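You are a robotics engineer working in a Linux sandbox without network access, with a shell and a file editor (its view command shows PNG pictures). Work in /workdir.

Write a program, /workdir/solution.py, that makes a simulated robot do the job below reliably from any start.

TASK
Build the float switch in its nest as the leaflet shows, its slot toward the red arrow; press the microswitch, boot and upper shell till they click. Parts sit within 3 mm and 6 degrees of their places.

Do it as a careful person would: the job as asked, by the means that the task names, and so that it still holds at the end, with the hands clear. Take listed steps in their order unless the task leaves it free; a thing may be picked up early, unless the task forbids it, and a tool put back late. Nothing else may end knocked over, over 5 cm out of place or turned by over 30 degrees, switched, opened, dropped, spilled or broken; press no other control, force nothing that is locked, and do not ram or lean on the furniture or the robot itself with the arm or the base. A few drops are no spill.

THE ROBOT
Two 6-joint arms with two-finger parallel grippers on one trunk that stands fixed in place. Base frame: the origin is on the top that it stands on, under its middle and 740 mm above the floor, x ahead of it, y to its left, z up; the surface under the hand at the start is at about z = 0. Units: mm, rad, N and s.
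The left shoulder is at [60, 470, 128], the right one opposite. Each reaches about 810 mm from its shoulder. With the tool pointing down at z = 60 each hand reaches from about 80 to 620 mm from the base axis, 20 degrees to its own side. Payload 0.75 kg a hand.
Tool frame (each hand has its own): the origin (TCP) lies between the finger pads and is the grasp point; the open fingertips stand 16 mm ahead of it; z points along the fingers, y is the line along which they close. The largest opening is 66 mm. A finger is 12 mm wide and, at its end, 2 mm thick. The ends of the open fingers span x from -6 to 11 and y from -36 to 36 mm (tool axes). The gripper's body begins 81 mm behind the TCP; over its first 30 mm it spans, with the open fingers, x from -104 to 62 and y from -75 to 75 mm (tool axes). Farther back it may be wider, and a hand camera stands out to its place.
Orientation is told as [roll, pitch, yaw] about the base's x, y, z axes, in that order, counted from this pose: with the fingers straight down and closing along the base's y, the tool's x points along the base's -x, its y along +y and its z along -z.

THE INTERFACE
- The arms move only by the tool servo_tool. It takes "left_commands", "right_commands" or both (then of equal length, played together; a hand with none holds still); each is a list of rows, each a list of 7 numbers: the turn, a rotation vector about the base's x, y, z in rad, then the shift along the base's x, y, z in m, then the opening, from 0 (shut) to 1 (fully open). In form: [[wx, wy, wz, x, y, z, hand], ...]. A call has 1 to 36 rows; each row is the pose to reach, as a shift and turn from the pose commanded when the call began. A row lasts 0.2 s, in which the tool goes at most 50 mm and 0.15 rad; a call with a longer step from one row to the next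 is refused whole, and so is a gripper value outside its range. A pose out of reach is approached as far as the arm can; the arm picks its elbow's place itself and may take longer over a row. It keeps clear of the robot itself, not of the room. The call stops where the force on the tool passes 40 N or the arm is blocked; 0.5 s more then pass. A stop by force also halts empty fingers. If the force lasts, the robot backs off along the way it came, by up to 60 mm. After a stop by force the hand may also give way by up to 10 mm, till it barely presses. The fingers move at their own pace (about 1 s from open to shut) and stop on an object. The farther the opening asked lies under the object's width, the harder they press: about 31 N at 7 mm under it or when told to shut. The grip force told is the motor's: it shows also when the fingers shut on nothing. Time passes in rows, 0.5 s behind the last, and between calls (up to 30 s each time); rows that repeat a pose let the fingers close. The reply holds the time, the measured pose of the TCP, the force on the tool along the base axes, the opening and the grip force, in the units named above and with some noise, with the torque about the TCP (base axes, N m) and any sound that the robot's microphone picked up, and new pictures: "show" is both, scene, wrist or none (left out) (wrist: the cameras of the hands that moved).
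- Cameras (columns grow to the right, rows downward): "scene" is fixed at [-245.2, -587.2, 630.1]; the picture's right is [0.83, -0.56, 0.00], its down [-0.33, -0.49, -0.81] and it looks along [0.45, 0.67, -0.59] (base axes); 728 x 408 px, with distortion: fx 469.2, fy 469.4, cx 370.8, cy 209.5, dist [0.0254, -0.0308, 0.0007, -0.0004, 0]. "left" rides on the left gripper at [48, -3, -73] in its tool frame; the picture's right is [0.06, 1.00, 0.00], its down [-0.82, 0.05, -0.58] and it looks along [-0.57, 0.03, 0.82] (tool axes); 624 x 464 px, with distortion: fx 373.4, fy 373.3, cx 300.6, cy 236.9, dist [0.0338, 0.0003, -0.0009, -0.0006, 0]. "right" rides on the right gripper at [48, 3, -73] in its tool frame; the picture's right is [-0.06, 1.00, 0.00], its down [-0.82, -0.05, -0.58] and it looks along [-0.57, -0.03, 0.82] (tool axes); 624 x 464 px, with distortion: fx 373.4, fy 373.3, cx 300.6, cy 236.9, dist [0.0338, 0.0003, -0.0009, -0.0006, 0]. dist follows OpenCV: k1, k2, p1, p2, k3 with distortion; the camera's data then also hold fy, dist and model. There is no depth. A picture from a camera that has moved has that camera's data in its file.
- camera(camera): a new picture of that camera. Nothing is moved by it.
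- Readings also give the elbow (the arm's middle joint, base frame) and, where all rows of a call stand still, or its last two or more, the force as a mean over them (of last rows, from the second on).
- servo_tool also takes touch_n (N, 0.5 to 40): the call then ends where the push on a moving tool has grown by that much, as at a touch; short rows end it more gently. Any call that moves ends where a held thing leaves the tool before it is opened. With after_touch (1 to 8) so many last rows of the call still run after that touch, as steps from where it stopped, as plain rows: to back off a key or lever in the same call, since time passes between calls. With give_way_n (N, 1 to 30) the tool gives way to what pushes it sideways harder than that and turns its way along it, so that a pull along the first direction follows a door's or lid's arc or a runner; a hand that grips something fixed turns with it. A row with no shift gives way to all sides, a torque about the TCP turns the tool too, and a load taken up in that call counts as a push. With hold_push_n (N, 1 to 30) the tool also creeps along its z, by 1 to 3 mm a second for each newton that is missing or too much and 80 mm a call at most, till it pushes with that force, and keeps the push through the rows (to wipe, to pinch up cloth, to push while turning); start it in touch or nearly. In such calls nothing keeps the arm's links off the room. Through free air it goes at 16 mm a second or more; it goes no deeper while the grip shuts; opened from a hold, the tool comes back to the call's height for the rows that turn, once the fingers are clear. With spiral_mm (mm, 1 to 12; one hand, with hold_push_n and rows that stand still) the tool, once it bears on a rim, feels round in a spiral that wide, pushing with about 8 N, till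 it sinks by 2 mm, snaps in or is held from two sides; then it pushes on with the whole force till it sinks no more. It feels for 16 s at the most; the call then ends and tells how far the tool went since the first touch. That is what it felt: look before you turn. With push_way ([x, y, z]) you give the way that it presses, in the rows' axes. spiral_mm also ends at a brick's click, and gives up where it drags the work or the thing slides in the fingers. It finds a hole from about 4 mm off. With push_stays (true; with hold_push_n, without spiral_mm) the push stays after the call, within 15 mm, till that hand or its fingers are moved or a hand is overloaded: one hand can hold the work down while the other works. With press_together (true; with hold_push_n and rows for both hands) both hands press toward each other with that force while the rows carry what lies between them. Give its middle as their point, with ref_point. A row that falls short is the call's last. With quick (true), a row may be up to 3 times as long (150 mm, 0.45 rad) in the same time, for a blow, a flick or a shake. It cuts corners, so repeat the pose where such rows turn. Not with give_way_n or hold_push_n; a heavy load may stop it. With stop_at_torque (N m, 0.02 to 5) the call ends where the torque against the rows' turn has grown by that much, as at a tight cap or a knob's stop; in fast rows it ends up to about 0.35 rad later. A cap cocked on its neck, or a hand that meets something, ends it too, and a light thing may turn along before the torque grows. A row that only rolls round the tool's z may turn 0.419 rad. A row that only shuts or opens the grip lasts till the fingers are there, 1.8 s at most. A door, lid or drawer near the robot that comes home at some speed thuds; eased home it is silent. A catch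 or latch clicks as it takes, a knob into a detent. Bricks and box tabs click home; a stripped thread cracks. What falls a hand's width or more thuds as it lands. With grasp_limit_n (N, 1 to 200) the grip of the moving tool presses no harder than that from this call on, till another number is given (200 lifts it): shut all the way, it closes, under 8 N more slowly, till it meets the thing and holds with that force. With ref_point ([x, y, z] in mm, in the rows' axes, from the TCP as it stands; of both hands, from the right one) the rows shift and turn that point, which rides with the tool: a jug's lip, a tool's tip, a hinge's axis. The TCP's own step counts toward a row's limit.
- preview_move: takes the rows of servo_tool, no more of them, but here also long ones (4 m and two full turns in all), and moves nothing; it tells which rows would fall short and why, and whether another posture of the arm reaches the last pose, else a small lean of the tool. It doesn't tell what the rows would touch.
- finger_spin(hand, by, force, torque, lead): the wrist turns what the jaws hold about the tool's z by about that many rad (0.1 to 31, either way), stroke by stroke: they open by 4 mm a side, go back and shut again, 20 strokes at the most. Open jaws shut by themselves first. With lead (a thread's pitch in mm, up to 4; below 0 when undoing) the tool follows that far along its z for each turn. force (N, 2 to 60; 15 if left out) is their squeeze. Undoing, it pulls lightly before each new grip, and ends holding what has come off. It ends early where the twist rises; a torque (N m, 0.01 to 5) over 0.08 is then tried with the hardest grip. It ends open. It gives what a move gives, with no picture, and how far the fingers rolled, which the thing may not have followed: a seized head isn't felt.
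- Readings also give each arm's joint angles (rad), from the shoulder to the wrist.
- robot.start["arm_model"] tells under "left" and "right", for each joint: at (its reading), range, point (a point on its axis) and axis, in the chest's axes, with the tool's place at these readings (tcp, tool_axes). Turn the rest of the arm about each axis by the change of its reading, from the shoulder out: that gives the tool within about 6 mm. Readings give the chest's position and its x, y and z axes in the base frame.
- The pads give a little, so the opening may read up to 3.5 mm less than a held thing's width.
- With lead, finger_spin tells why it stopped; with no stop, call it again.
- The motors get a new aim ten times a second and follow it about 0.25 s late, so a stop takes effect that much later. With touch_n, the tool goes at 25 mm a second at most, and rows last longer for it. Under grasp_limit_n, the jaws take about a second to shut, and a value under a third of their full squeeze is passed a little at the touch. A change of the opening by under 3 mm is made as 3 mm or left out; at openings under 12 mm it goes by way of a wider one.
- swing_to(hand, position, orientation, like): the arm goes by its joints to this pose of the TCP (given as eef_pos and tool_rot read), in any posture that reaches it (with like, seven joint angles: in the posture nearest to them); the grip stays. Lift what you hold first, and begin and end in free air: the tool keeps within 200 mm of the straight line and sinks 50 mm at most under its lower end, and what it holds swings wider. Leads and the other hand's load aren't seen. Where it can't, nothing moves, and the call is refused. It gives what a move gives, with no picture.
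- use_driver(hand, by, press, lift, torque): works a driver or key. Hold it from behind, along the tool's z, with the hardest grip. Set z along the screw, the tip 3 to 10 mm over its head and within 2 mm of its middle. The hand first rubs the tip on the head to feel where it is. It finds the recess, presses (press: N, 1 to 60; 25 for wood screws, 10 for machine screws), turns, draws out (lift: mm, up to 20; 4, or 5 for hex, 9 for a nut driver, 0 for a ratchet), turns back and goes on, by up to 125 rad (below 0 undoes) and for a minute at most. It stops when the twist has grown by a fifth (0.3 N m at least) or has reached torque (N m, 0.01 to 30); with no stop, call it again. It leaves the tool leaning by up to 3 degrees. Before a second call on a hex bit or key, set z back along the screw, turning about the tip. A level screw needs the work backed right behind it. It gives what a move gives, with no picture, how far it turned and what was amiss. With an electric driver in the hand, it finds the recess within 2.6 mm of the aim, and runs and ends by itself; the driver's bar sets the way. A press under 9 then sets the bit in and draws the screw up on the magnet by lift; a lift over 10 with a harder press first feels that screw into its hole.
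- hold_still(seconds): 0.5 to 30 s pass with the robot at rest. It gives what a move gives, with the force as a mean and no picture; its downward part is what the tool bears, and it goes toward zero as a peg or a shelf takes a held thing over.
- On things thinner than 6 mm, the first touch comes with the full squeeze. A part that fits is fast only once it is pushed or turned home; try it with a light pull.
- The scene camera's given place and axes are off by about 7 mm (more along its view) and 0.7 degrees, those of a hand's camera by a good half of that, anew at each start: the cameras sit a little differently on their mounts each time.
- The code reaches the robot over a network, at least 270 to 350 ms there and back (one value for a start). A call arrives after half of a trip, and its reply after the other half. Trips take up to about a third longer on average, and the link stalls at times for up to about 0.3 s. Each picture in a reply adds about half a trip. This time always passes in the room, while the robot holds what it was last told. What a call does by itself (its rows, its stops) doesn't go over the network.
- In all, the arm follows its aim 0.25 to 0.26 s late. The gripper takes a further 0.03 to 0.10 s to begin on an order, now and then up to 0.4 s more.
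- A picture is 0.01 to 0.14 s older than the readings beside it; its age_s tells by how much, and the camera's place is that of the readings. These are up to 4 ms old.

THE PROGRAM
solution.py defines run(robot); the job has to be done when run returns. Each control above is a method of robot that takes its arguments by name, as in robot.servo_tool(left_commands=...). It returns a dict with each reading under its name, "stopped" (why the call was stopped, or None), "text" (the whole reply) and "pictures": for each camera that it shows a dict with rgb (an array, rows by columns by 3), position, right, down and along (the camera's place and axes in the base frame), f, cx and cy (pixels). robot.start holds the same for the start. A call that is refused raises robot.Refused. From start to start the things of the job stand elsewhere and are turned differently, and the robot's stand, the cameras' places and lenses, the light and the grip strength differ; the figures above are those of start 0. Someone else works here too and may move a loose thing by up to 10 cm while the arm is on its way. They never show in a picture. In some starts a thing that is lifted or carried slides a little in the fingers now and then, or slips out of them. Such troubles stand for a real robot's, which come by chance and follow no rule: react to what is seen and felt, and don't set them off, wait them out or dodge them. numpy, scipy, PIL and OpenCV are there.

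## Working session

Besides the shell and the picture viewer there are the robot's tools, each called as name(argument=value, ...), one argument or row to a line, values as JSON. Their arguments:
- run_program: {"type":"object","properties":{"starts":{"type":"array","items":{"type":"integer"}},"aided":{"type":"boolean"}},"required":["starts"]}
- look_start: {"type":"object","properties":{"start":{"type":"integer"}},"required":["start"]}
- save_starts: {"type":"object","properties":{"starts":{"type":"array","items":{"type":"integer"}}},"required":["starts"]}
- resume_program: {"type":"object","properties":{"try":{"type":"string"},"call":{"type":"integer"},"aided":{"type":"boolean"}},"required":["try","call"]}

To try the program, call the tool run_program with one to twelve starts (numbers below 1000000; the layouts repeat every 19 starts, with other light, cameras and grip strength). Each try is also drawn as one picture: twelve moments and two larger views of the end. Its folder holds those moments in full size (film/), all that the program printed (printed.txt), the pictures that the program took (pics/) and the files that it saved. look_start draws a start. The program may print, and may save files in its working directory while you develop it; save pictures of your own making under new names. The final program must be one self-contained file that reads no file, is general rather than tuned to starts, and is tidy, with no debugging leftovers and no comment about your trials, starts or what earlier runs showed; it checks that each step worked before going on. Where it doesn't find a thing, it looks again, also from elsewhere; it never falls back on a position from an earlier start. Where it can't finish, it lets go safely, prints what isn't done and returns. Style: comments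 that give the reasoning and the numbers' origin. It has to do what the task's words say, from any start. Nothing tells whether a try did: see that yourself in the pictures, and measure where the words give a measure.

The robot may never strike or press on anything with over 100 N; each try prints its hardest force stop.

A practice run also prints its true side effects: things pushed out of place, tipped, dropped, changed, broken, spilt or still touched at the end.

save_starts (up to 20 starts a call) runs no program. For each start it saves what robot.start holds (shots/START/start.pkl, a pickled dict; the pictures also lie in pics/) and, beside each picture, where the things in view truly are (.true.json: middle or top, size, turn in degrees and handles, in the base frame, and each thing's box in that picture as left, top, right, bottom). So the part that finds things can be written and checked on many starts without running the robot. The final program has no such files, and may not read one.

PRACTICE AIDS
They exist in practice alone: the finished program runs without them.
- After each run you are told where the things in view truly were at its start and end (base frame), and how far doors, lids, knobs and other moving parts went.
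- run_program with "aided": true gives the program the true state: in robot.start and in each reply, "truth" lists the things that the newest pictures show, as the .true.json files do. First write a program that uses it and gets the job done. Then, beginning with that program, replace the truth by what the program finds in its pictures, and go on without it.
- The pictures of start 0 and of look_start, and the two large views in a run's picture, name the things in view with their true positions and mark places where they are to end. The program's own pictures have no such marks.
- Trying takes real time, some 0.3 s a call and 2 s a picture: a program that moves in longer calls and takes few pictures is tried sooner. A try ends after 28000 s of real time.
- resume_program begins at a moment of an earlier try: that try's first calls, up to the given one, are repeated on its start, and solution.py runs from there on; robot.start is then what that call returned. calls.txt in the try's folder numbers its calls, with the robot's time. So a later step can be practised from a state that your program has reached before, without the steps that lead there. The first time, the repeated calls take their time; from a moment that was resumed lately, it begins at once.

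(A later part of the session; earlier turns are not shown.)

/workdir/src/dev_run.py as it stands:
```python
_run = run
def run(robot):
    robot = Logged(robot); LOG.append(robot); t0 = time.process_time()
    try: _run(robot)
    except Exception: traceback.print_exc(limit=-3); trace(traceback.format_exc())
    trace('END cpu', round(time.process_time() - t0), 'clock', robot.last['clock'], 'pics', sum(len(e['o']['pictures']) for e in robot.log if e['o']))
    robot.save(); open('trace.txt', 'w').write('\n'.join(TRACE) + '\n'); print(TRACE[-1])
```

View /workdir/tmp/a.png

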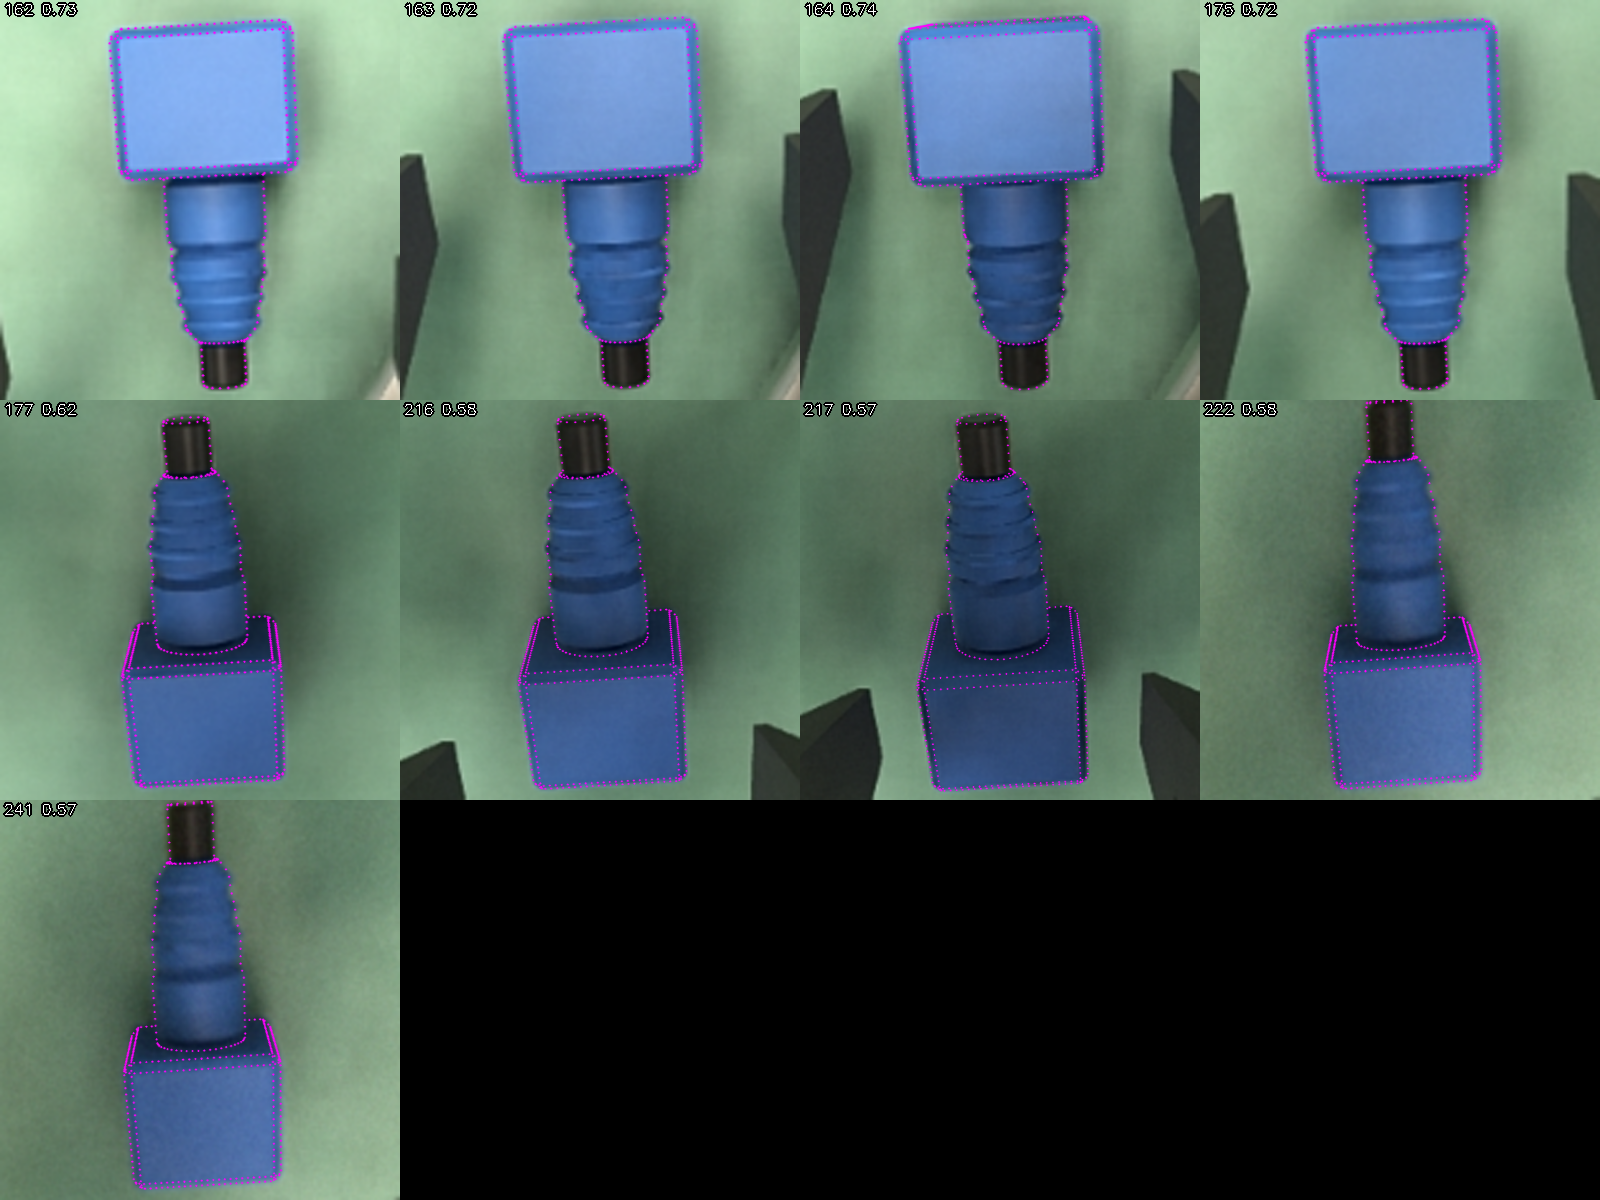

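View /workdir/tmp/b.png

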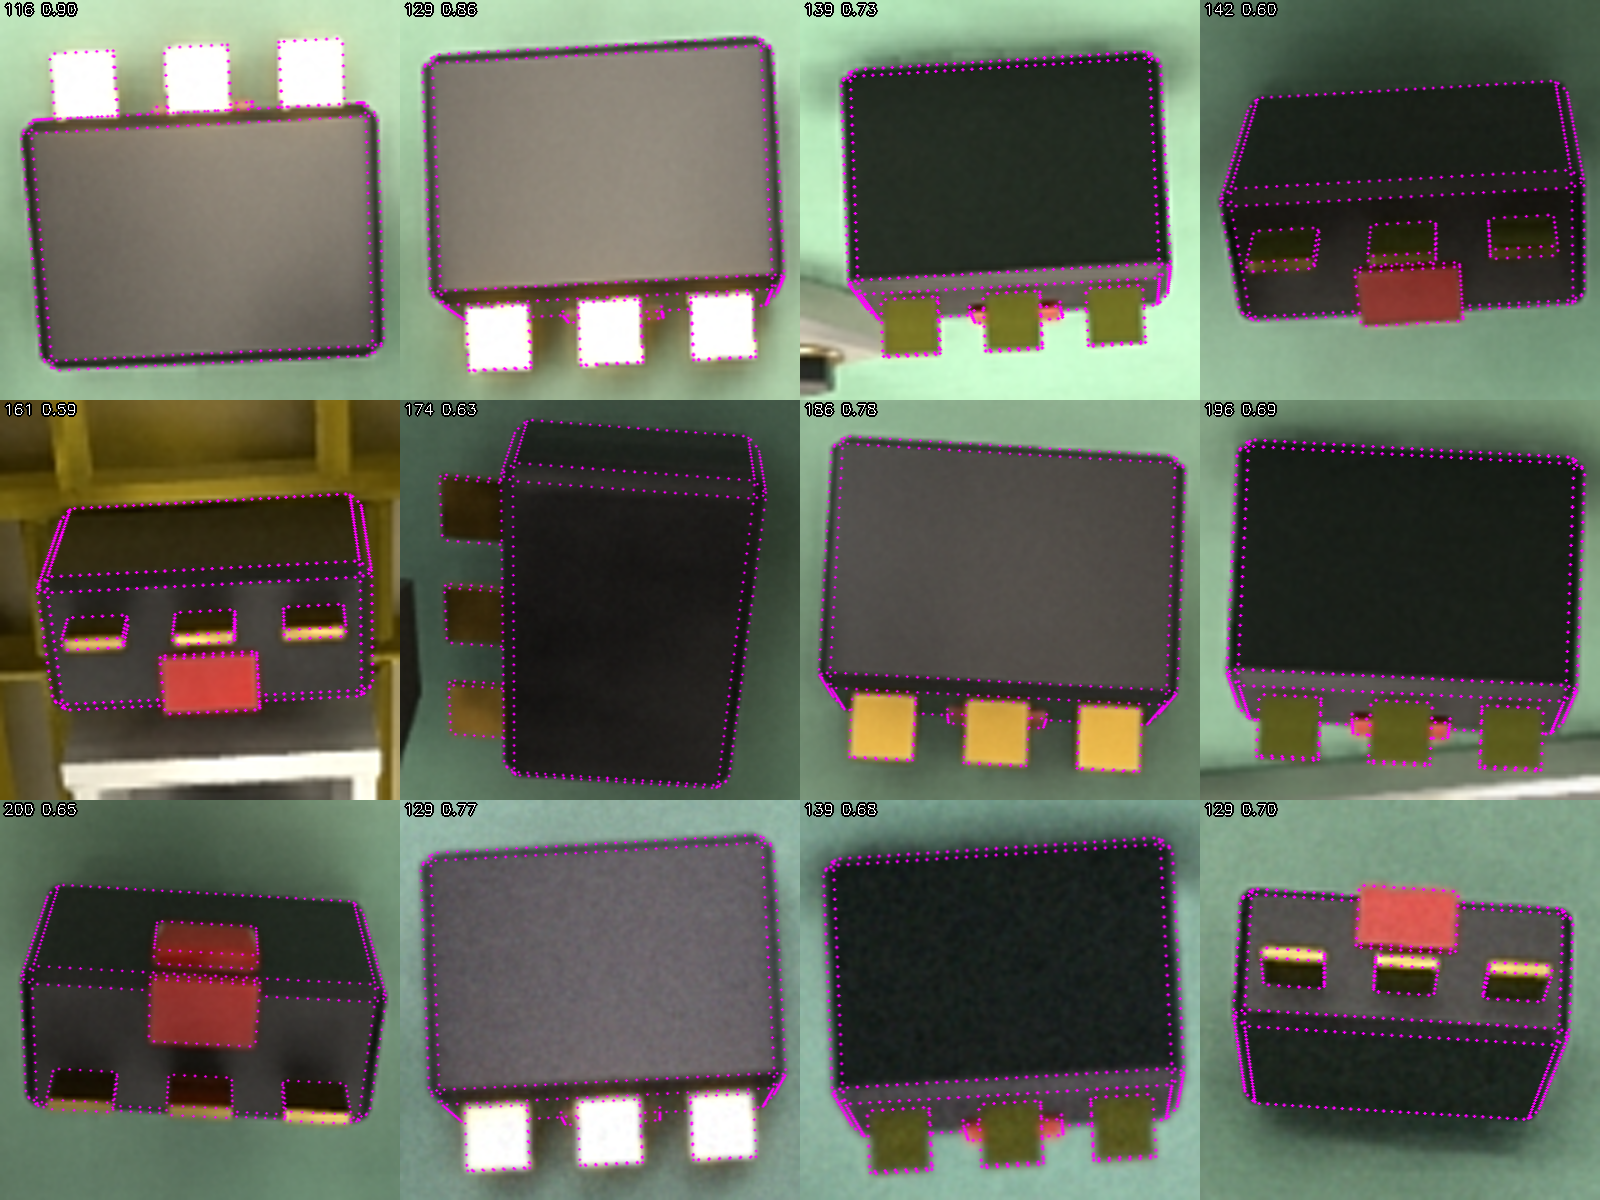

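```bash
cd /workdir && ls && wc -l src/*.py && cat mk.sh ed.py
```

```text
__pycache__
an1.py
an10.py
an2.py
an3.py
an4.py
an5.py
an6.py
an7.py
an8.py
an9.py
c_fing.py
c_lower.py
c_lower2.py
c_nest.py
c_small.py
calib.py
dv.py
ed.py
fitgeo.py
fv.py
geo.py
kin.py
lib0.py
lib1.py
mk.sh
models.py
mont.py
off.py
pics
runs
shots
solution.py
src
start0
t1.py
t10.py
t11.py
t12.py
t13.py
t2.py
t2b.py
t2c.py
t3.py
t4.py
t5.py
t6.py
t7.py
t8.py
t9.py
tmp
v1.py
v2.py
v3.py
v4.py
  285 src/a_geo.py
  217 src/b_pic.py
  195 src/c_arm.py
  111 src/d_scene.py
   47 src/dev_log.py
    7 src/dev_run.py
  230 src/e_bench.py
  173 src/f_plan.py
  201 src/g_hand.py
  115 src/h_job.py
   59 src/x_data.py
 1640 total
#!/bin/sh
cd /workdir && cat src/[a-h]_*.py src/dev_log.py src/dev_run.py "$@" > solution.py && python -m py_compile solution.py
def sub(name, *pairs):
    f='/workdir/src/'+name+'.py'; s=open(f).read()
    for a,b in zip(pairs[::2],pairs[1::2]):
        assert s.count(a)==1,(s.count(a),a)
        s=s.replace(a,b)
    open(f,'w').write(s)
def between(name,a,b,new):
    f='/workdir/src/'+name+'.py'; s=open(f).read(); assert s.count(a)==1,(s.count(a),a)
    i=s.index(a); j=s.index(b,i+1) if b else len(s)
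    open(f,'w').write(s[:i]+new+s[j:])
```

```bash
cd /workdir && cat src/a_*.py src/b_*.py
```

```text
from functools import lru_cache
from itertools import product

import cv2
import numpy as np
from numpy.linalg import inv, norm
from scipy.linalg import cho_factor, cho_solve
from scipy.spatial import ConvexHull

UP = np.array([0.0, 0.0, 1.0])


class Trouble(Exception):
    """A step went wrong in a way that looking and trying again may mend."""


class GiveUp(Exception):
    """The job can't be finished."""


# ---------------------------------------------------------------- poses (4x4, mm)

def turn(w):
    return cv2.Rodrigues(np.array(w, float))[0]


def turn_of(R):
    return cv2.Rodrigues(np.array(R[:3, :3]))[0].ravel()


def pose(p=(0, 0, 0), R=np.eye(3)):
    T = np.eye(4)
    T[:3, :3], T[:3, 3] = R, p
    return T


def flat(x, y, z, yaw=0.0):
    return pose((x, y, z), turn(UP * yaw))


def apply(T, points):
    return np.asarray(points, float) @ T[:3, :3].T + T[:3, 3]


def nudged(T, step):
    """T turned about its own origin by step[:3] and shifted by step[3:], both in the outer axes."""
    return pose(T[:3, 3] + step[3:], turn(step[:3]) @ T[:3, :3])


def step_to(goal, T):
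    """The step for which nudged(T, step) is goal."""
    return np.concatenate([turn_of(goal[:3, :3] @ T[:3, :3].T), goal[:3, 3] - T[:3, 3]])


def raised(T, height):
    return pose(UP * height) @ T


def cross(a, b):
    return a[..., [1, 2, 0]] * b[..., [2, 0, 1]] - a[..., [2, 0, 1]] * b[..., [1, 2, 0]]


def squared_up(columns):
    u, _, vt = np.linalg.svd(np.transpose(columns))
    return u @ vt


def hull(points):
    """The planes round some points, as rows of outward normal and offset."""
    return np.unique(ConvexHull(points).equations.round(3), axis=0)


def apart(a, b, lever):
    """How far two poses differ in mm, a turn counted at this lever."""
    return norm(step_to(a, b) * ([lever] * 3 + [1] * 3))


def turned_doubt(T, doubts):
    """The covariance of a step that has these standard deviations along T's own axes."""
    axes = np.kron(np.eye(2), T[:3, :3]) * doubts
    return axes @ axes.T


def ramp(x, zero, one):
    return np.clip((x - zero) / (one - zero), 0, 1)


# ---------------------------------------------------------------- shapes

def rect(hx, hy, z, radius=0.0, corners=1, x=0.0, y=0.0):
    """A level rectangle by its half sizes, each corner rounded in so many points."""
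    return np.array([[x + sx * (hx - radius) + radius * np.cos(a), y + sy * (hy - radius) + radius * np.sin(a), z]
                     for k, (sx, sy) in enumerate(((1, 1), (-1, 1), (-1, -1), (1, -1)))
                     for a in np.linspace(0, np.pi / 2, corners) + k * np.pi / 2])


def circle(radius, z, corners=16, x=0.0, y=0.0):
    a = np.arange(corners) * 2 * np.pi / corners
    return np.c_[x + radius * np.cos(a), y + radius * np.sin(a), np.full(corners, z)]


def loft(colour, rings, capped=True):
    """The skin over a row of rings, as (colour, corners, faces). One ring gives a printed mark."""
    n, count = len(rings[0]), len(rings)
    faces = [[k * n + i, k * n + (i + 1) % n, (k + 1) * n + (i + 1) % n, (k + 1) * n + i]
             for k in range(count - 1) for i in range(n)]
    if capped:
        faces += [list(range((count - 1) * n, count * n))] + [list(range(n))[::-1]] * (count > 1)
    return colour, np.vstack(rings), faces


def block(colour, hx, hy, height, bevel=1.0):
    end, side = (hx - bevel, hy - bevel), (hx, hy)
    return loft(colour, [rect(*end, 0, 0.01, 2), rect(*side, bevel, bevel, 2),
                         rect(*side, height - bevel, bevel, 2), rect(*end, height, 0.01, 2)])


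def beam(colour, axis, start, end, profile):
    """A prism along x (axis 0) or y (axis 1) with a profile of (sideways, z) points."""
    ends = (start, end) if axis == 0 else (end, start)
    return loft(colour, [np.insert(np.array(profile, float), axis, at, axis=1) for at in ends])


def sphere(colour, radius, z):
    return loft(colour, [circle(radius * np.sin(a), z - radius * np.cos(a), 20) for a in np.linspace(0.15, np.pi - 0.15, 11)])


def arrow(tip, base, half_width, z):
    return loft('red', [np.array([[tip, 0, z], [base, half_width, z], [base, -half_width, z]])])


class Mesh:
    """Coloured faces, and points strung along the edges between them."""

    def __init__(self, solids, spacing=1.5):
        self.faces, self.colours, self.normals, edges, base = [], [], [], {}, 0
        for colour, corners, faces in solids:
            for face in faces:
                rim = corners[face] - corners[face[0]]
                normal = cross(rim, np.roll(rim, -1, 0)).sum(0)
                face = [base + i for i in face]
                self.faces.append(face)
                self.colours.append(colour)
                self.normals.append(normal / norm(normal))
                for a, b in zip(face, face[1:] + face[:1]):
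                    edges.setdefault((min(a, b), max(a, b)), []).append(self.normals[-1])
            base += len(corners)
        self.corners, self.normals = np.vstack([solid[1] for solid in solids]), np.array(self.normals)
        self.middles = np.array([self.corners[face].mean(0) for face in self.faces])
        self.triangles = np.array([[f[0], f[i], f[i + 1]] for f in self.faces for i in range(1, len(f) - 1)])
        rows = []
        for (a, b), sides in edges.items():
            span = self.corners[b] - self.corners[a]
            count = int(norm(span) / spacing + 0.6)
            # The facets of a rounded surface (under 33 degrees apart) show only in the outline.
            sharp = len(sides) == 1 or sides[0] @ sides[1] < np.cos(np.radians(33))
            rows += [[*(self.corners[a] + span * (i + 0.5) / count), *(span / norm(span)), *sides[0], *sides[-1], sharp]
                     for i in range(count)]
        self.points, self.ways, self.left, self.right, sharp = np.split(np.array(rows), [3, 6, 9, 12], axis=1)
        self.sharp = sharp[:, 0] > 0

    def skin(self, spacing):
        """Points all over the faces and edges, about spacing mm apart."""
        a, b, c = self.corners[self.triangles].transpose(1, 0, 2)
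        areas, random = norm(cross(b - a, c - a), axis=1) / 2, np.random.default_rng(0)
        pick = random.choice(len(areas), int(3 * areas.sum() / spacing ** 2), p=areas / areas.sum())
        inner = (random.dirichlet((1, 1, 1), len(pick))[:, :, None] * self.corners[self.triangles[pick]]).sum(1)
        points = np.vstack([self.corners, self.points, inner])
        return points[np.unique(np.round(points / spacing), axis=0, return_index=True)[1]]

    def front(self, T):
        """The triangles that face a camera in whose frame the mesh has the pose T."""
        triangles = apply(T, self.corners)[self.triangles]
        return triangles[np.linalg.det(triangles) < -1e-3]

    def edges_seen(self, T, screens=()):
        """Points and directions (own frame) of the edges that show, and whether each lies on an outline."""
        to_eye = inv(T)[:3, 3] - self.points
        left, right = (to_eye * self.left).sum(1) > 0, (to_eye * self.right).sum(1) > 0
        pick = np.flatnonzero((left != right) | (self.sharp & left))
        pick = pick[~hidden(apply(T, self.points[pick]), np.concatenate([self.front(T), *screens]))]
        return self.points[pick], self.ways[pick], (left != right)[pick]


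def hidden(points, triangles):
    """Which points lie more than 0.4 mm behind a triangle, seen from the origin."""
    to_shares = inv(triangles.transpose(0, 2, 1)).astype(np.float32)
    nearer = (points * (1 - 0.4 / norm(points, axis=1))[:, None]).astype(np.float32).T
    a, b, c = (to_shares[:, k] @ nearer for k in range(3))
    return ((np.minimum(np.minimum(a, b), c) > 1e-5) & (a + b + c > 1)).any(0)


# ---------------------------------------------------------------- the parts
# Sizes are in mm, from fitting these shapes to close-up pictures. Each part's origin is the
# middle of its underside; x points to the cable end. The nest's origin is the top of its plate.

def nest_shape():
    def frame(out, z):
        return rect(55.5 + out, 29.5 + out, z)
    solids = [loft('pale', [rect(83.4, 56.4, -8), rect(83.4, 56.4, 0)]),
              loft('dull', [frame(8, 0), frame(8, 5.5), frame(2, 5.5), frame(0, 3.6), frame(0, 0)], False),
              arrow(82, 65, 13.7, 0.05),
              loft('yellow', [circle(r, z, 20, -74.45) for r, z in ((9.6, 0), (9.6, 4.6), (5.4, 4.6), (5.4, 0))], False)]
    return solids + [loft(None, [circle(5.65, z, 6, x, y) for z in (0, 4.7)]) for x in (-74, 74) for y in (-46.95, 46.95)]


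def lower_shape():
    def rib(axis, start, end, at):
        return beam('yellow', axis, start, end, [(at - 1.32, 4.1), (at + 1.32, 4.1), (at + 1.32, 8.9), (at, 10.85), (at - 1.32, 8.9)])
    wall = ((2, 0), (0, 3.4), (0, 9), (3.4, 9), (3.4, 13.8), (4.64, 15), (6.67, 15), (6.67, 4.1))
    solids = [loft('yellow', [rect(55 - i, 29 - i, z, 7.1 - i if i < 5 else 3.85, 5) for i, z in wall]), arrow(4, -16, 9, 4.15)]
    solids += [rib(1, -22.3, 22.3, x) for x in (-27.72, 14.75, 30.22)]
    return solids + [rib(0, start, end, side * y) for side in (1, -1)
                     for start, end, y in ((-48.3, -27.72, 19.75), (-27.72, 30.22, 15.73), (30.22, 48.3, 11.74))]


def cage_shape():
    """Floor and sides end inside the walls they meet, as the corners between them hardly show."""
    end, side = [(17.1, 0), (19.5, 0), (19.5, 22), (17.1, 22)], [(10.2, 0), (14, 0), (14, 16.7), (11.9, 16.7), (10.2, 13.8)]
    return [loft('pale', [rect(18, 12.5, 3)])] + [beam('pale', axis, -half, half, [(sign * at, z) for at, z in profile][::sign])
                                                  for axis, half, profile in ((1, 14, end), (0, 18, side)) for sign in (1, -1)]


def switch_shape():
    terminals = [loft('brass', [rect(0.4, 2.5, z, x=-2.25, y=y) for z in (20, 25)]) for y in (-9.2, 0, 9.2)]
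    return [block('dull', 6, 14, 20), loft('red', [rect(1.5, 3, z, x=3) for z in (20, 22)])] + terminals


def boot_shape():
    def spindle(colour, profile):
        return loft(colour, [circle(r, x)[:, [2, 0, 1]] + [0, 0, 13] for r, x in profile])
    return [block('blue', 8, 10, 22), spindle('blue', [(6, 8), (6, 18), (4.3, 28.6)]), spindle('dull', [(3, 28.6), (3, 34.8)])]


def upper_shape():
    fillet = [(6.9 - 6.9 * np.cos(a), 24.1 + 6.9 * np.sin(a)) for a in np.linspace(0, np.pi / 2, 5)]
    return [loft('yellow', [rect(55 - i, 29 - i, z, max(7.3 - i, 1), 5) for i, z in [(0, 0)] + fillet]),
            loft('blue', [rect(31, 15, 31.05, 6, 5, x=-6)]), arrow(44, 31, 9, 31.05)]


def finger_shape(opening, back=-23.0):
    """Both fingers in the tool's frame: wedges that widen evenly from the tip to z = back."""
    tip, widening = np.array([-1.6, 8.4, -0.1, 1.45]), np.array([-14.6, 7.5, 4.1, 19.25]) / 39.8

    def section(z, side):
        x0, x1, y0, y1 = tip + widening * (TIP[2] - z)
        return np.array([[x, side * (y + opening / 2), z] for x, y in ((x1, y1), (x0, y1), (x0, y0), (x1, y0))])[::side]
    return [loft(None, [section(back, side), section(TIP[2], side)]) for side in (1, -1)]


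TIP = np.array([3.4, 0.0, 16.8])  # the middle of the fingertips in the tool's frame
HALF_TURN = pose(R=turn(UP * np.pi))


class Part:
    def __init__(self, name, solids, size, colour, grip=0.0, place=np.eye(4), alike=False, clicks=False):
        self.name, self.mesh, self.colour = name, Mesh(solids, 1.0 if size[0] < 50 else 2.0), colour
        self.size = np.array(size, float)  # of the body, without cable or terminals
        self.grip = grip                   # height of the fingertips on it: just clear of what it is set into
        self.place = place                 # in the lower shell's frame, and that one's in the nest's
        self.alike = alike                 # the same after half a turn
        self.clicks = clicks
        self.look = self.mesh              # what its colours are matched with
        self.middle = UP * size[2] / 2
        self.reach = norm(self.mesh.corners[:, :2], axis=1).max()
        self.skin, self.hull = self.mesh.skin(max(2.5, self.reach / 25)), hull(self.mesh.corners)


FLOOR = 4.1     # of the lower shell, over its underside
NEST_TOP = 8.0  # of the nest's plate, over the table
NEST = Part('nest', nest_shape(), (167, 113, 0), 'red')
LOWER = Part('lower shell', lower_shape(), (110, 58, 15), 'yellow', 5.8)
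WEIGHT = Part('weight', [block('steel', 9, 18, 24)], (18, 36, 24), 'steel', 13.5, flat(-38.5, 0, FLOOR), alike=True)
CAGE = Part('cage', cage_shape(), (39, 28, 22), 'pale', 9.5, flat(-6.5, 0, FLOOR), alike=True)
BALL = Part('ball', [sphere('glint', 9.55, 9.5)], (19, 19, 19), 'glint', 6.5, flat(-6.5, 0, FLOOR + 3), alike=True)
SWITCH = Part('microswitch', switch_shape(), (12, 28, 20), 'dull', 9.5, flat(22.5, 0, FLOOR, np.pi), clicks=True)
BOOT = Part('boot', boot_shape(), (16, 20, 22), 'blue', 10.5, flat(40, 0, FLOOR), clicks=True)
UPPER = Part('upper shell', upper_shape(), (110, 58, 31), 'blue', 11.0, flat(0, 0, 9), clicks=True)
ORDER = [LOWER, WEIGHT, CAGE, BALL, SWITCH, BOOT, UPPER]  # the leaflet's
# The ball's rim mirrors what it lies on and so hardly shows; the half of its picture that mirrors the room does.
BALL.look = Mesh([loft(None, [circle(10, 8)]), sphere('glint', 6.6, 13)])
# The leaflet's origin is the middle of its front foot; it leans away along x. Its place is found only
# to about 15 mm, so the hand keeps clear of a larger one.
LEAFLET = Part('leaflet', [beam('pale', 1, -210, 210, [(0, 0), (193, 0), (193, 265)])], (193, 420, 265), 'pale')
LEAFLET.skin = LEAFLET.skin * [1, 1.1, 1] - ramp(LEAFLET.skin[:, 2:], 0, 50) * [20, 0, 0]


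# ---------------------------------------------------------------- pictures

class Picture:
    """One hand-camera picture: its lens, its colours, and where the fingers cover it."""

    def __init__(self, data):
        self.focal, self.centre = np.array([data['f'], data.get('fy', data['f'])]), np.array([data['cx'], data['cy']])
        self.lens = np.array(data.get('dist', np.zeros(5)), float)
        self.rgb = np.asarray(data['rgb'])
        self.size = np.array(self.rgb.shape[1::-1])
        self.covered = np.zeros(self.rgb.shape[:2], np.uint8)

    def project(self, points):
        k1, k2, p1, p2, k3 = self.lens
        x, y = (points[..., k] / np.maximum(points[..., 2], 1) for k in (0, 1))
        r2 = np.minimum(x * x + y * y, 2)
        scale = 1 + r2 * (k1 + r2 * (k2 + r2 * k3))
        return np.stack([x * scale + 2 * p1 * x * y + p2 * (r2 + 2 * x * x),
                         y * scale + 2 * p2 * x * y + p1 * (r2 + 2 * y * y)], -1) * self.focal + self.centre

    def paint(self, mask, mesh, T, margin):
        """Add a mesh's silhouette, widened by margin pixels, to a mask."""
        shape = np.zeros_like(mask)
        for triangle in self.project(mesh.front(T)):
            cv2.fillConvexPoly(shape, np.round(triangle).astype(np.int32), 1)
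        mask |= cv2.dilate(shape, np.ones((2 * margin + 1,) * 2))

    def usable(self, pixels, mask=None):
        inside = ((pixels > 2) & (pixels < self.size - 3)).all(-1)
        u, v = np.moveaxis(np.clip(np.round(pixels), 0, self.size - 1).astype(int), -1, 0)
        return inside & ((self.covered if mask is None else mask)[v, u] == 0)

    @lru_cache(2)
    def lab(self):
        return cv2.cvtColor(cv2.GaussianBlur(self.rgb.astype(np.float32) / 255, (0, 0), 0.7), cv2.COLOR_RGB2Lab)

    def tones(self):
        """Greenness, warmth and brightness as log ratios, to which light and colour cast only add."""
        red, green, blue = cv2.split(np.log(cv2.GaussianBlur(self.rgb.astype(np.float32), (0, 0), 0.9) + 8))
        return np.dstack([green - (red + blue) / 2, red - blue, (red + green + blue) / 3])

    def table_tone(self):
        tones = self.tones()[::3, ::3].reshape(-1, 3)
        green = tones[(tones[:, 0] > 0.1) & (abs(tones[:, 1]) < 0.35) & (tones[:, 2] > 4.2)]
        return np.median(green, 0) if len(green) > 0.1 * len(tones) else None

    def colours(self, table_tone):
        """How far (0 to 1) each pixel has each colour. Against the table, grey things are 0.2 less
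        green, the boot is 0.8 colder, brass 0.9 warmer, and the hand's shadow up to 0.6 darker."""
        green, warm, bright = cv2.split(self.tones() - table_tone)
        greenish, black = ramp(green, -0.13, -0.07), ramp(bright, -0.5, -0.8) * ramp(abs(warm), 0.6, 0.4)
        grey, hot = (1 - greenish) * ramp(abs(warm - 0.1), 0.45, 0.3), ramp(warm, 0.35, 0.55)
        red = hot * ramp(green, -0.25, -0.4)
        # The ball mirrors the room: it has contrast in all directions, where an edge has it in one.
        across, down = (cv2.Sobel(bright, -1, *order) / 8 for order in ((1, 0), (0, 1)))
        xx, xy, yy = (cv2.GaussianBlur(square, (0, 0), 3) for square in (across ** 2, across * down, down ** 2))
        busy = np.sqrt(np.maximum((xx + yy) / 2 - np.hypot((xx - yy) / 2, xy), 0)) * np.maximum(grey, black)
        return dict(busy=busy, glint=np.minimum(np.maximum(grey, black), ramp(busy, 0.008, 0.02)),
                     table=greenish * ramp(abs(warm), 0.35, 0.2) * ramp(bright, -0.9, -0.7), grey=grey, steel=grey,
                    black=black, pale=grey * (1 - black), dull=np.maximum(grey, black), blue=ramp(warm, -0.25, -0.45),
                    red=red, yellow=hot - red, brass=np.maximum(hot - red, grey * ramp(bright, 0, 0.2)))


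def sample(image, pixels):
    pixels = pixels.astype(np.float32)
    return cv2.remap(image, pixels[..., 0], pixels[..., 1], cv2.INTER_LINEAR, borderMode=cv2.BORDER_REPLICATE)


class EdgeFit:
    """Fits a mesh's pose in the camera's frame to the edges in a picture."""

    def __init__(self, picture, mesh, T, screens=(), mask=None):
        self.picture, self.T = picture, T
        points, ways, outline = mesh.edges_seen(T, screens)
        keep = picture.usable(picture.project(apply(T, points)), mask) & (apply(T, points)[:, 2] > 15)
        self.points, self.ways, self.outline = points[keep], ways[keep], outline[keep]
        self.share = keep.sum() / max(len(mesh.edges_seen(T)[0]), 1)
        self.score = 0.0

    def profiles(self, reach):
        """The contrast across each edge point, in half-pixel steps out to reach pixels."""
        points = apply(self.T, self.points)
        pixels = self.picture.project(points)
        along = self.picture.project(points + 0.2 * self.ways @ self.T[:3, :3].T) - pixels
        along /= norm(along, axis=1, keepdims=True) + 1e-9
        across = along[:, ::-1] * [-1, 1]
        steps = np.arange(-2 * reach - 1, 2 * reach + 2) / 2
        line = pixels[:, None] + steps[:, None] * across[:, None]
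        tones = sum(sample(self.picture.lab(), line + k * along[:, None]) for k in (-1.3, 0, 1.3)) / 3
        return points, across, norm(tones[:, 2:] - tones[:, :-2], axis=2)

    def slide(self, reach):
        """Try every shift in the picture up to reach pixels and take the one that puts most edges on
        contrast. That keeps the fine fit from settling on a neighbouring, parallel edge."""
        span = int(1.5 * reach) + 2
        points, across, contrast = self.profiles(span)
        shifts = np.mgrid[-reach:reach + 1, -reach:reach + 1].reshape(2, -1).T
        shifts = shifts[norm(shifts, axis=1) <= reach]
        # The root counts a faint edge nearly as much as a glaring one.
        gain = np.take_along_axis(np.sqrt(np.minimum(contrast, 12)), np.round(2 * (across @ shifts.T + span)).astype(int), 1)
        best = shifts[np.argmax(gain.mean(0) * (1 - 0.08 * (norm(shifts, axis=1) / reach) ** 2))]
        self.T = nudged(self.T, np.r_[0, 0, 0, best / self.picture.focal * points[:, 2].mean(), 0])

    def refine(self, prior, doubt, widths=(3, 2, 1.5, 1, 1)):
        """Robust Gauss-Newton steps toward the nearest edges, held to the prior pose by the
        covariance doubt. Leaves what the edges alone tell in .weight and .pull."""
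        stiffness = inv(doubt)
        for width in widths:
            reach = int(2.5 * width) + 2
            points, across, contrast = self.profiles(reach)
            before, here, after = contrast[:, :-2], contrast[:, 1:-1], contrast[:, 2:]
            steps = np.arange(1 - 2 * reach, 2 * reach) / 2
            appeal = ((here >= after) & (here > before) & (here > 1.2)) * np.sqrt(here) * np.exp(-steps ** 2 / (2 * width ** 2))
            best = np.arange(len(points)), appeal.argmax(1)
            offset = steps[best[1]] + 0.25 * (before - after)[best] / np.minimum((before - 2 * here + after)[best], -1e-6)
            trust = (appeal[best] > 0) * np.minimum(here[best] / 5, 1)
            offset *= trust > 0
            slope = across * self.picture.focal / points[:, 2:]
            slope = np.c_[slope, -(slope * points[:, :2]).sum(1) / points[:, 2]]
            J, rest = np.c_[cross(points - self.T[:3, 3], slope), slope], offset
            for _ in range(4):
                # Points on one edge err together, so each counts as if it were 1.5 pixels unsure.
                weights = trust / (1 + (rest / (0.6 * width)) ** 2) / max(1.5, width) ** 2
                self.weight, pull = (J.T * weights) @ J, J.T @ (weights * offset)
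                step = np.linalg.solve(self.weight + stiffness, pull + stiffness @ step_to(prior, self.T))
                rest = offset - J @ step
            self.T, self.pull = nudged(self.T, step), pull - self.weight @ step
        # A crease between two faces of one colour shows only in some light.
        self.score = float(np.average(trust * np.exp(-rest ** 2 / 2), weights=np.where(self.outline, 1, 0.35)))
        return self

    def settle(self, loose, doubt, prior=None):
        """Slide and refine from a pose that may be loose mm off; the score stays 0 if too little shows."""
        if len(self.points) > (15 if self.share > 0.15 else 50):
            reach = int(loose * self.picture.focal[0] / self.T[2, 3])
            if reach > 1:
                self.slide(min(reach, 45))
            self.refine(self.T if prior is None else prior, doubt, (6, 4, 3, 2, 2, 1.5, 1, 1)[0 if loose > 6 else 1 if loose > 2.5 else 2:])
        return self


def rested(part, T):
    """The pose nearest to T in which a part lies flat on the table."""
    up = T[:3, np.argmax(abs(T[2, :3]))]
    up = up * np.sign(up[2])
    axis = cross(up, UP)
    R = turn(axis / np.sinc(np.arcsin(norm(axis)) / np.pi)) @ T[:3, :3]
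    x, y, _ = apply(T, part.middle) - R @ part.middle
    return pose((x, y, -(part.mesh.corners @ R[2]).min()), R)


def resting_poses(part, tumbled):
    """The ways a part may lie, with its middle over the origin. Only the microswitch is laid out on its side."""
    turns = [(0, 0), (0, 1), (0, -1), (1, 0), (-1, 0), (2, 0)]
    turns = turns[:1] if part in (NEST, LOWER, UPPER, BALL) else turns if tumbled else turns[1:2] if part is SWITCH else turns[:1]
    turns = [turn(np.array([*quarters, 0]) * np.pi / 2) for quarters in turns]
    return [np.eye(4) if R[2, 2] > 0.9 else rested(part, pose(-R @ part.middle, R)) for R in turns]


def stencil(part, T, eye, level, grain, radius):
    """What a part at T looks like from eye, cast onto a level plane: weights for each colour and
    for a ring round it, in a square of 2 * radius + 1 cells. Small marks get the root of their share."""
    mesh = part.look
    corners, middles = apply(T, mesh.corners), apply(T, mesh.middles)
    cast = eye[:2] + (corners[:, :2] - eye[:2]) * (eye[2] - level) / (eye[2] - corners[:, 2:])
    cells = np.round((cast / grain + radius) * 8).astype(np.int32)
    normals = mesh.normals @ T[:3, :3].T
    labels, names = np.zeros((2 * radius + 1,) * 2, np.uint8), [None]
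    for k in np.argsort(middles[:, 2]):
        if normals[k] @ (eye - middles[k]) > 0:
            # Upright steel faces mirror the table, so only the top tells anything.
            colour = None if mesh.colours[k] == 'steel' and normals[k, 2] < 0.9 else mesh.colours[k]
            names += [colour] * (colour not in names)
            cv2.fillConvexPoly(labels, cells[mesh.faces[k]], 1 + names.index(colour), cv2.LINE_8, 3)
    layers = {name: labels == 1 + k for k, name in enumerate(names) if name}
    away = cv2.distanceTransform((labels == 0).astype(np.uint8), cv2.DIST_L2, 3)
    layers['ring'] = (away > 1.2) & (away < 4)
    layers = {name: layer for name, layer in layers.items() if layer.sum() > 3}
    total = sum(np.sqrt(layer.sum()) for layer in layers.values())
    return {name: (layer / np.sqrt(layer.sum()) / total).astype(np.float32) for name, layer in layers.items()}


def search(picture, colours, camera, part, rests, mask, where, floor=0.0):
    """Poses (best first, with a score from -1 to 1) at which a part's colours match the picture.
    The picture is laid flat onto the table in tiles, each compared with the part at every turn."""
    level, grain = floor + max(part.size[2], 16) / 2, max(part.reach / 26, camera[2, 3] / 350, 0.6)
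    tile = max(50, 2.5 * part.reach)
    eye, to_camera = camera[:3, 3], inv(camera)

    def seen_at(x, y):
        points = apply(to_camera, np.stack([x, y, np.full_like(x, level)], -1))
        pixels = picture.project(points)
        return pixels, picture.usable(pixels, mask) & (points[..., 2] > 20)
    x, y = np.mgrid[-60:520:3.0, -460:460:3.0]
    pixels, usable = seen_at(x, y)
    hits = usable & where(x, y) & (sample(colours[part.colour], pixels) > 0.6)
    tiles, counts = np.unique(np.round(np.c_[x[hits], y[hits]] / tile), axis=0, return_counts=True)
    radius, found = int((part.reach * 1.1 + part.size[2] * 0.5) / grain) + 5, []
    half = radius + int((tile / 2 + part.reach * (0.9 if part is NEST else 0.4)) / grain)
    for middle in tiles[counts > 2] * tile:
        y, x = np.mgrid[-half:half + 1, -half:half + 1] * grain + middle[::-1, None, None]
        pixels, usable = seen_at(x, y)
        names = {*part.mesh.colours, 'table'} - {None}
        votes = {name: (2 * sample(colours[name], pixels) - 1) * usable for name in names}
        votes['ring'] = votes['table'] if floor == 0 else -votes[part.colour]
        yaws = [0] if part is BALL else np.arange(0, np.pi if part is WEIGHT else 2 * np.pi, np.pi / 18)
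        for rest in rests:
            for yaw in yaws:
                T = flat(0, 0, floor, yaw) @ rest
                layers = stencil(part, T, eye - [*middle, 0], level, grain, radius)
                fit = sum(cv2.matchTemplate(votes[name], layer, cv2.TM_CCORR) for name, layer in layers.items())
                _, score, _, (column, row) = cv2.minMaxLoc(fit)
                at = x[row + radius, column + radius], y[row + radius, column + radius]
                found += [(score, flat(*at, 0) @ T)] * bool(where(*at))
    return sorted(found, key=lambda entry: -entry[0])
```

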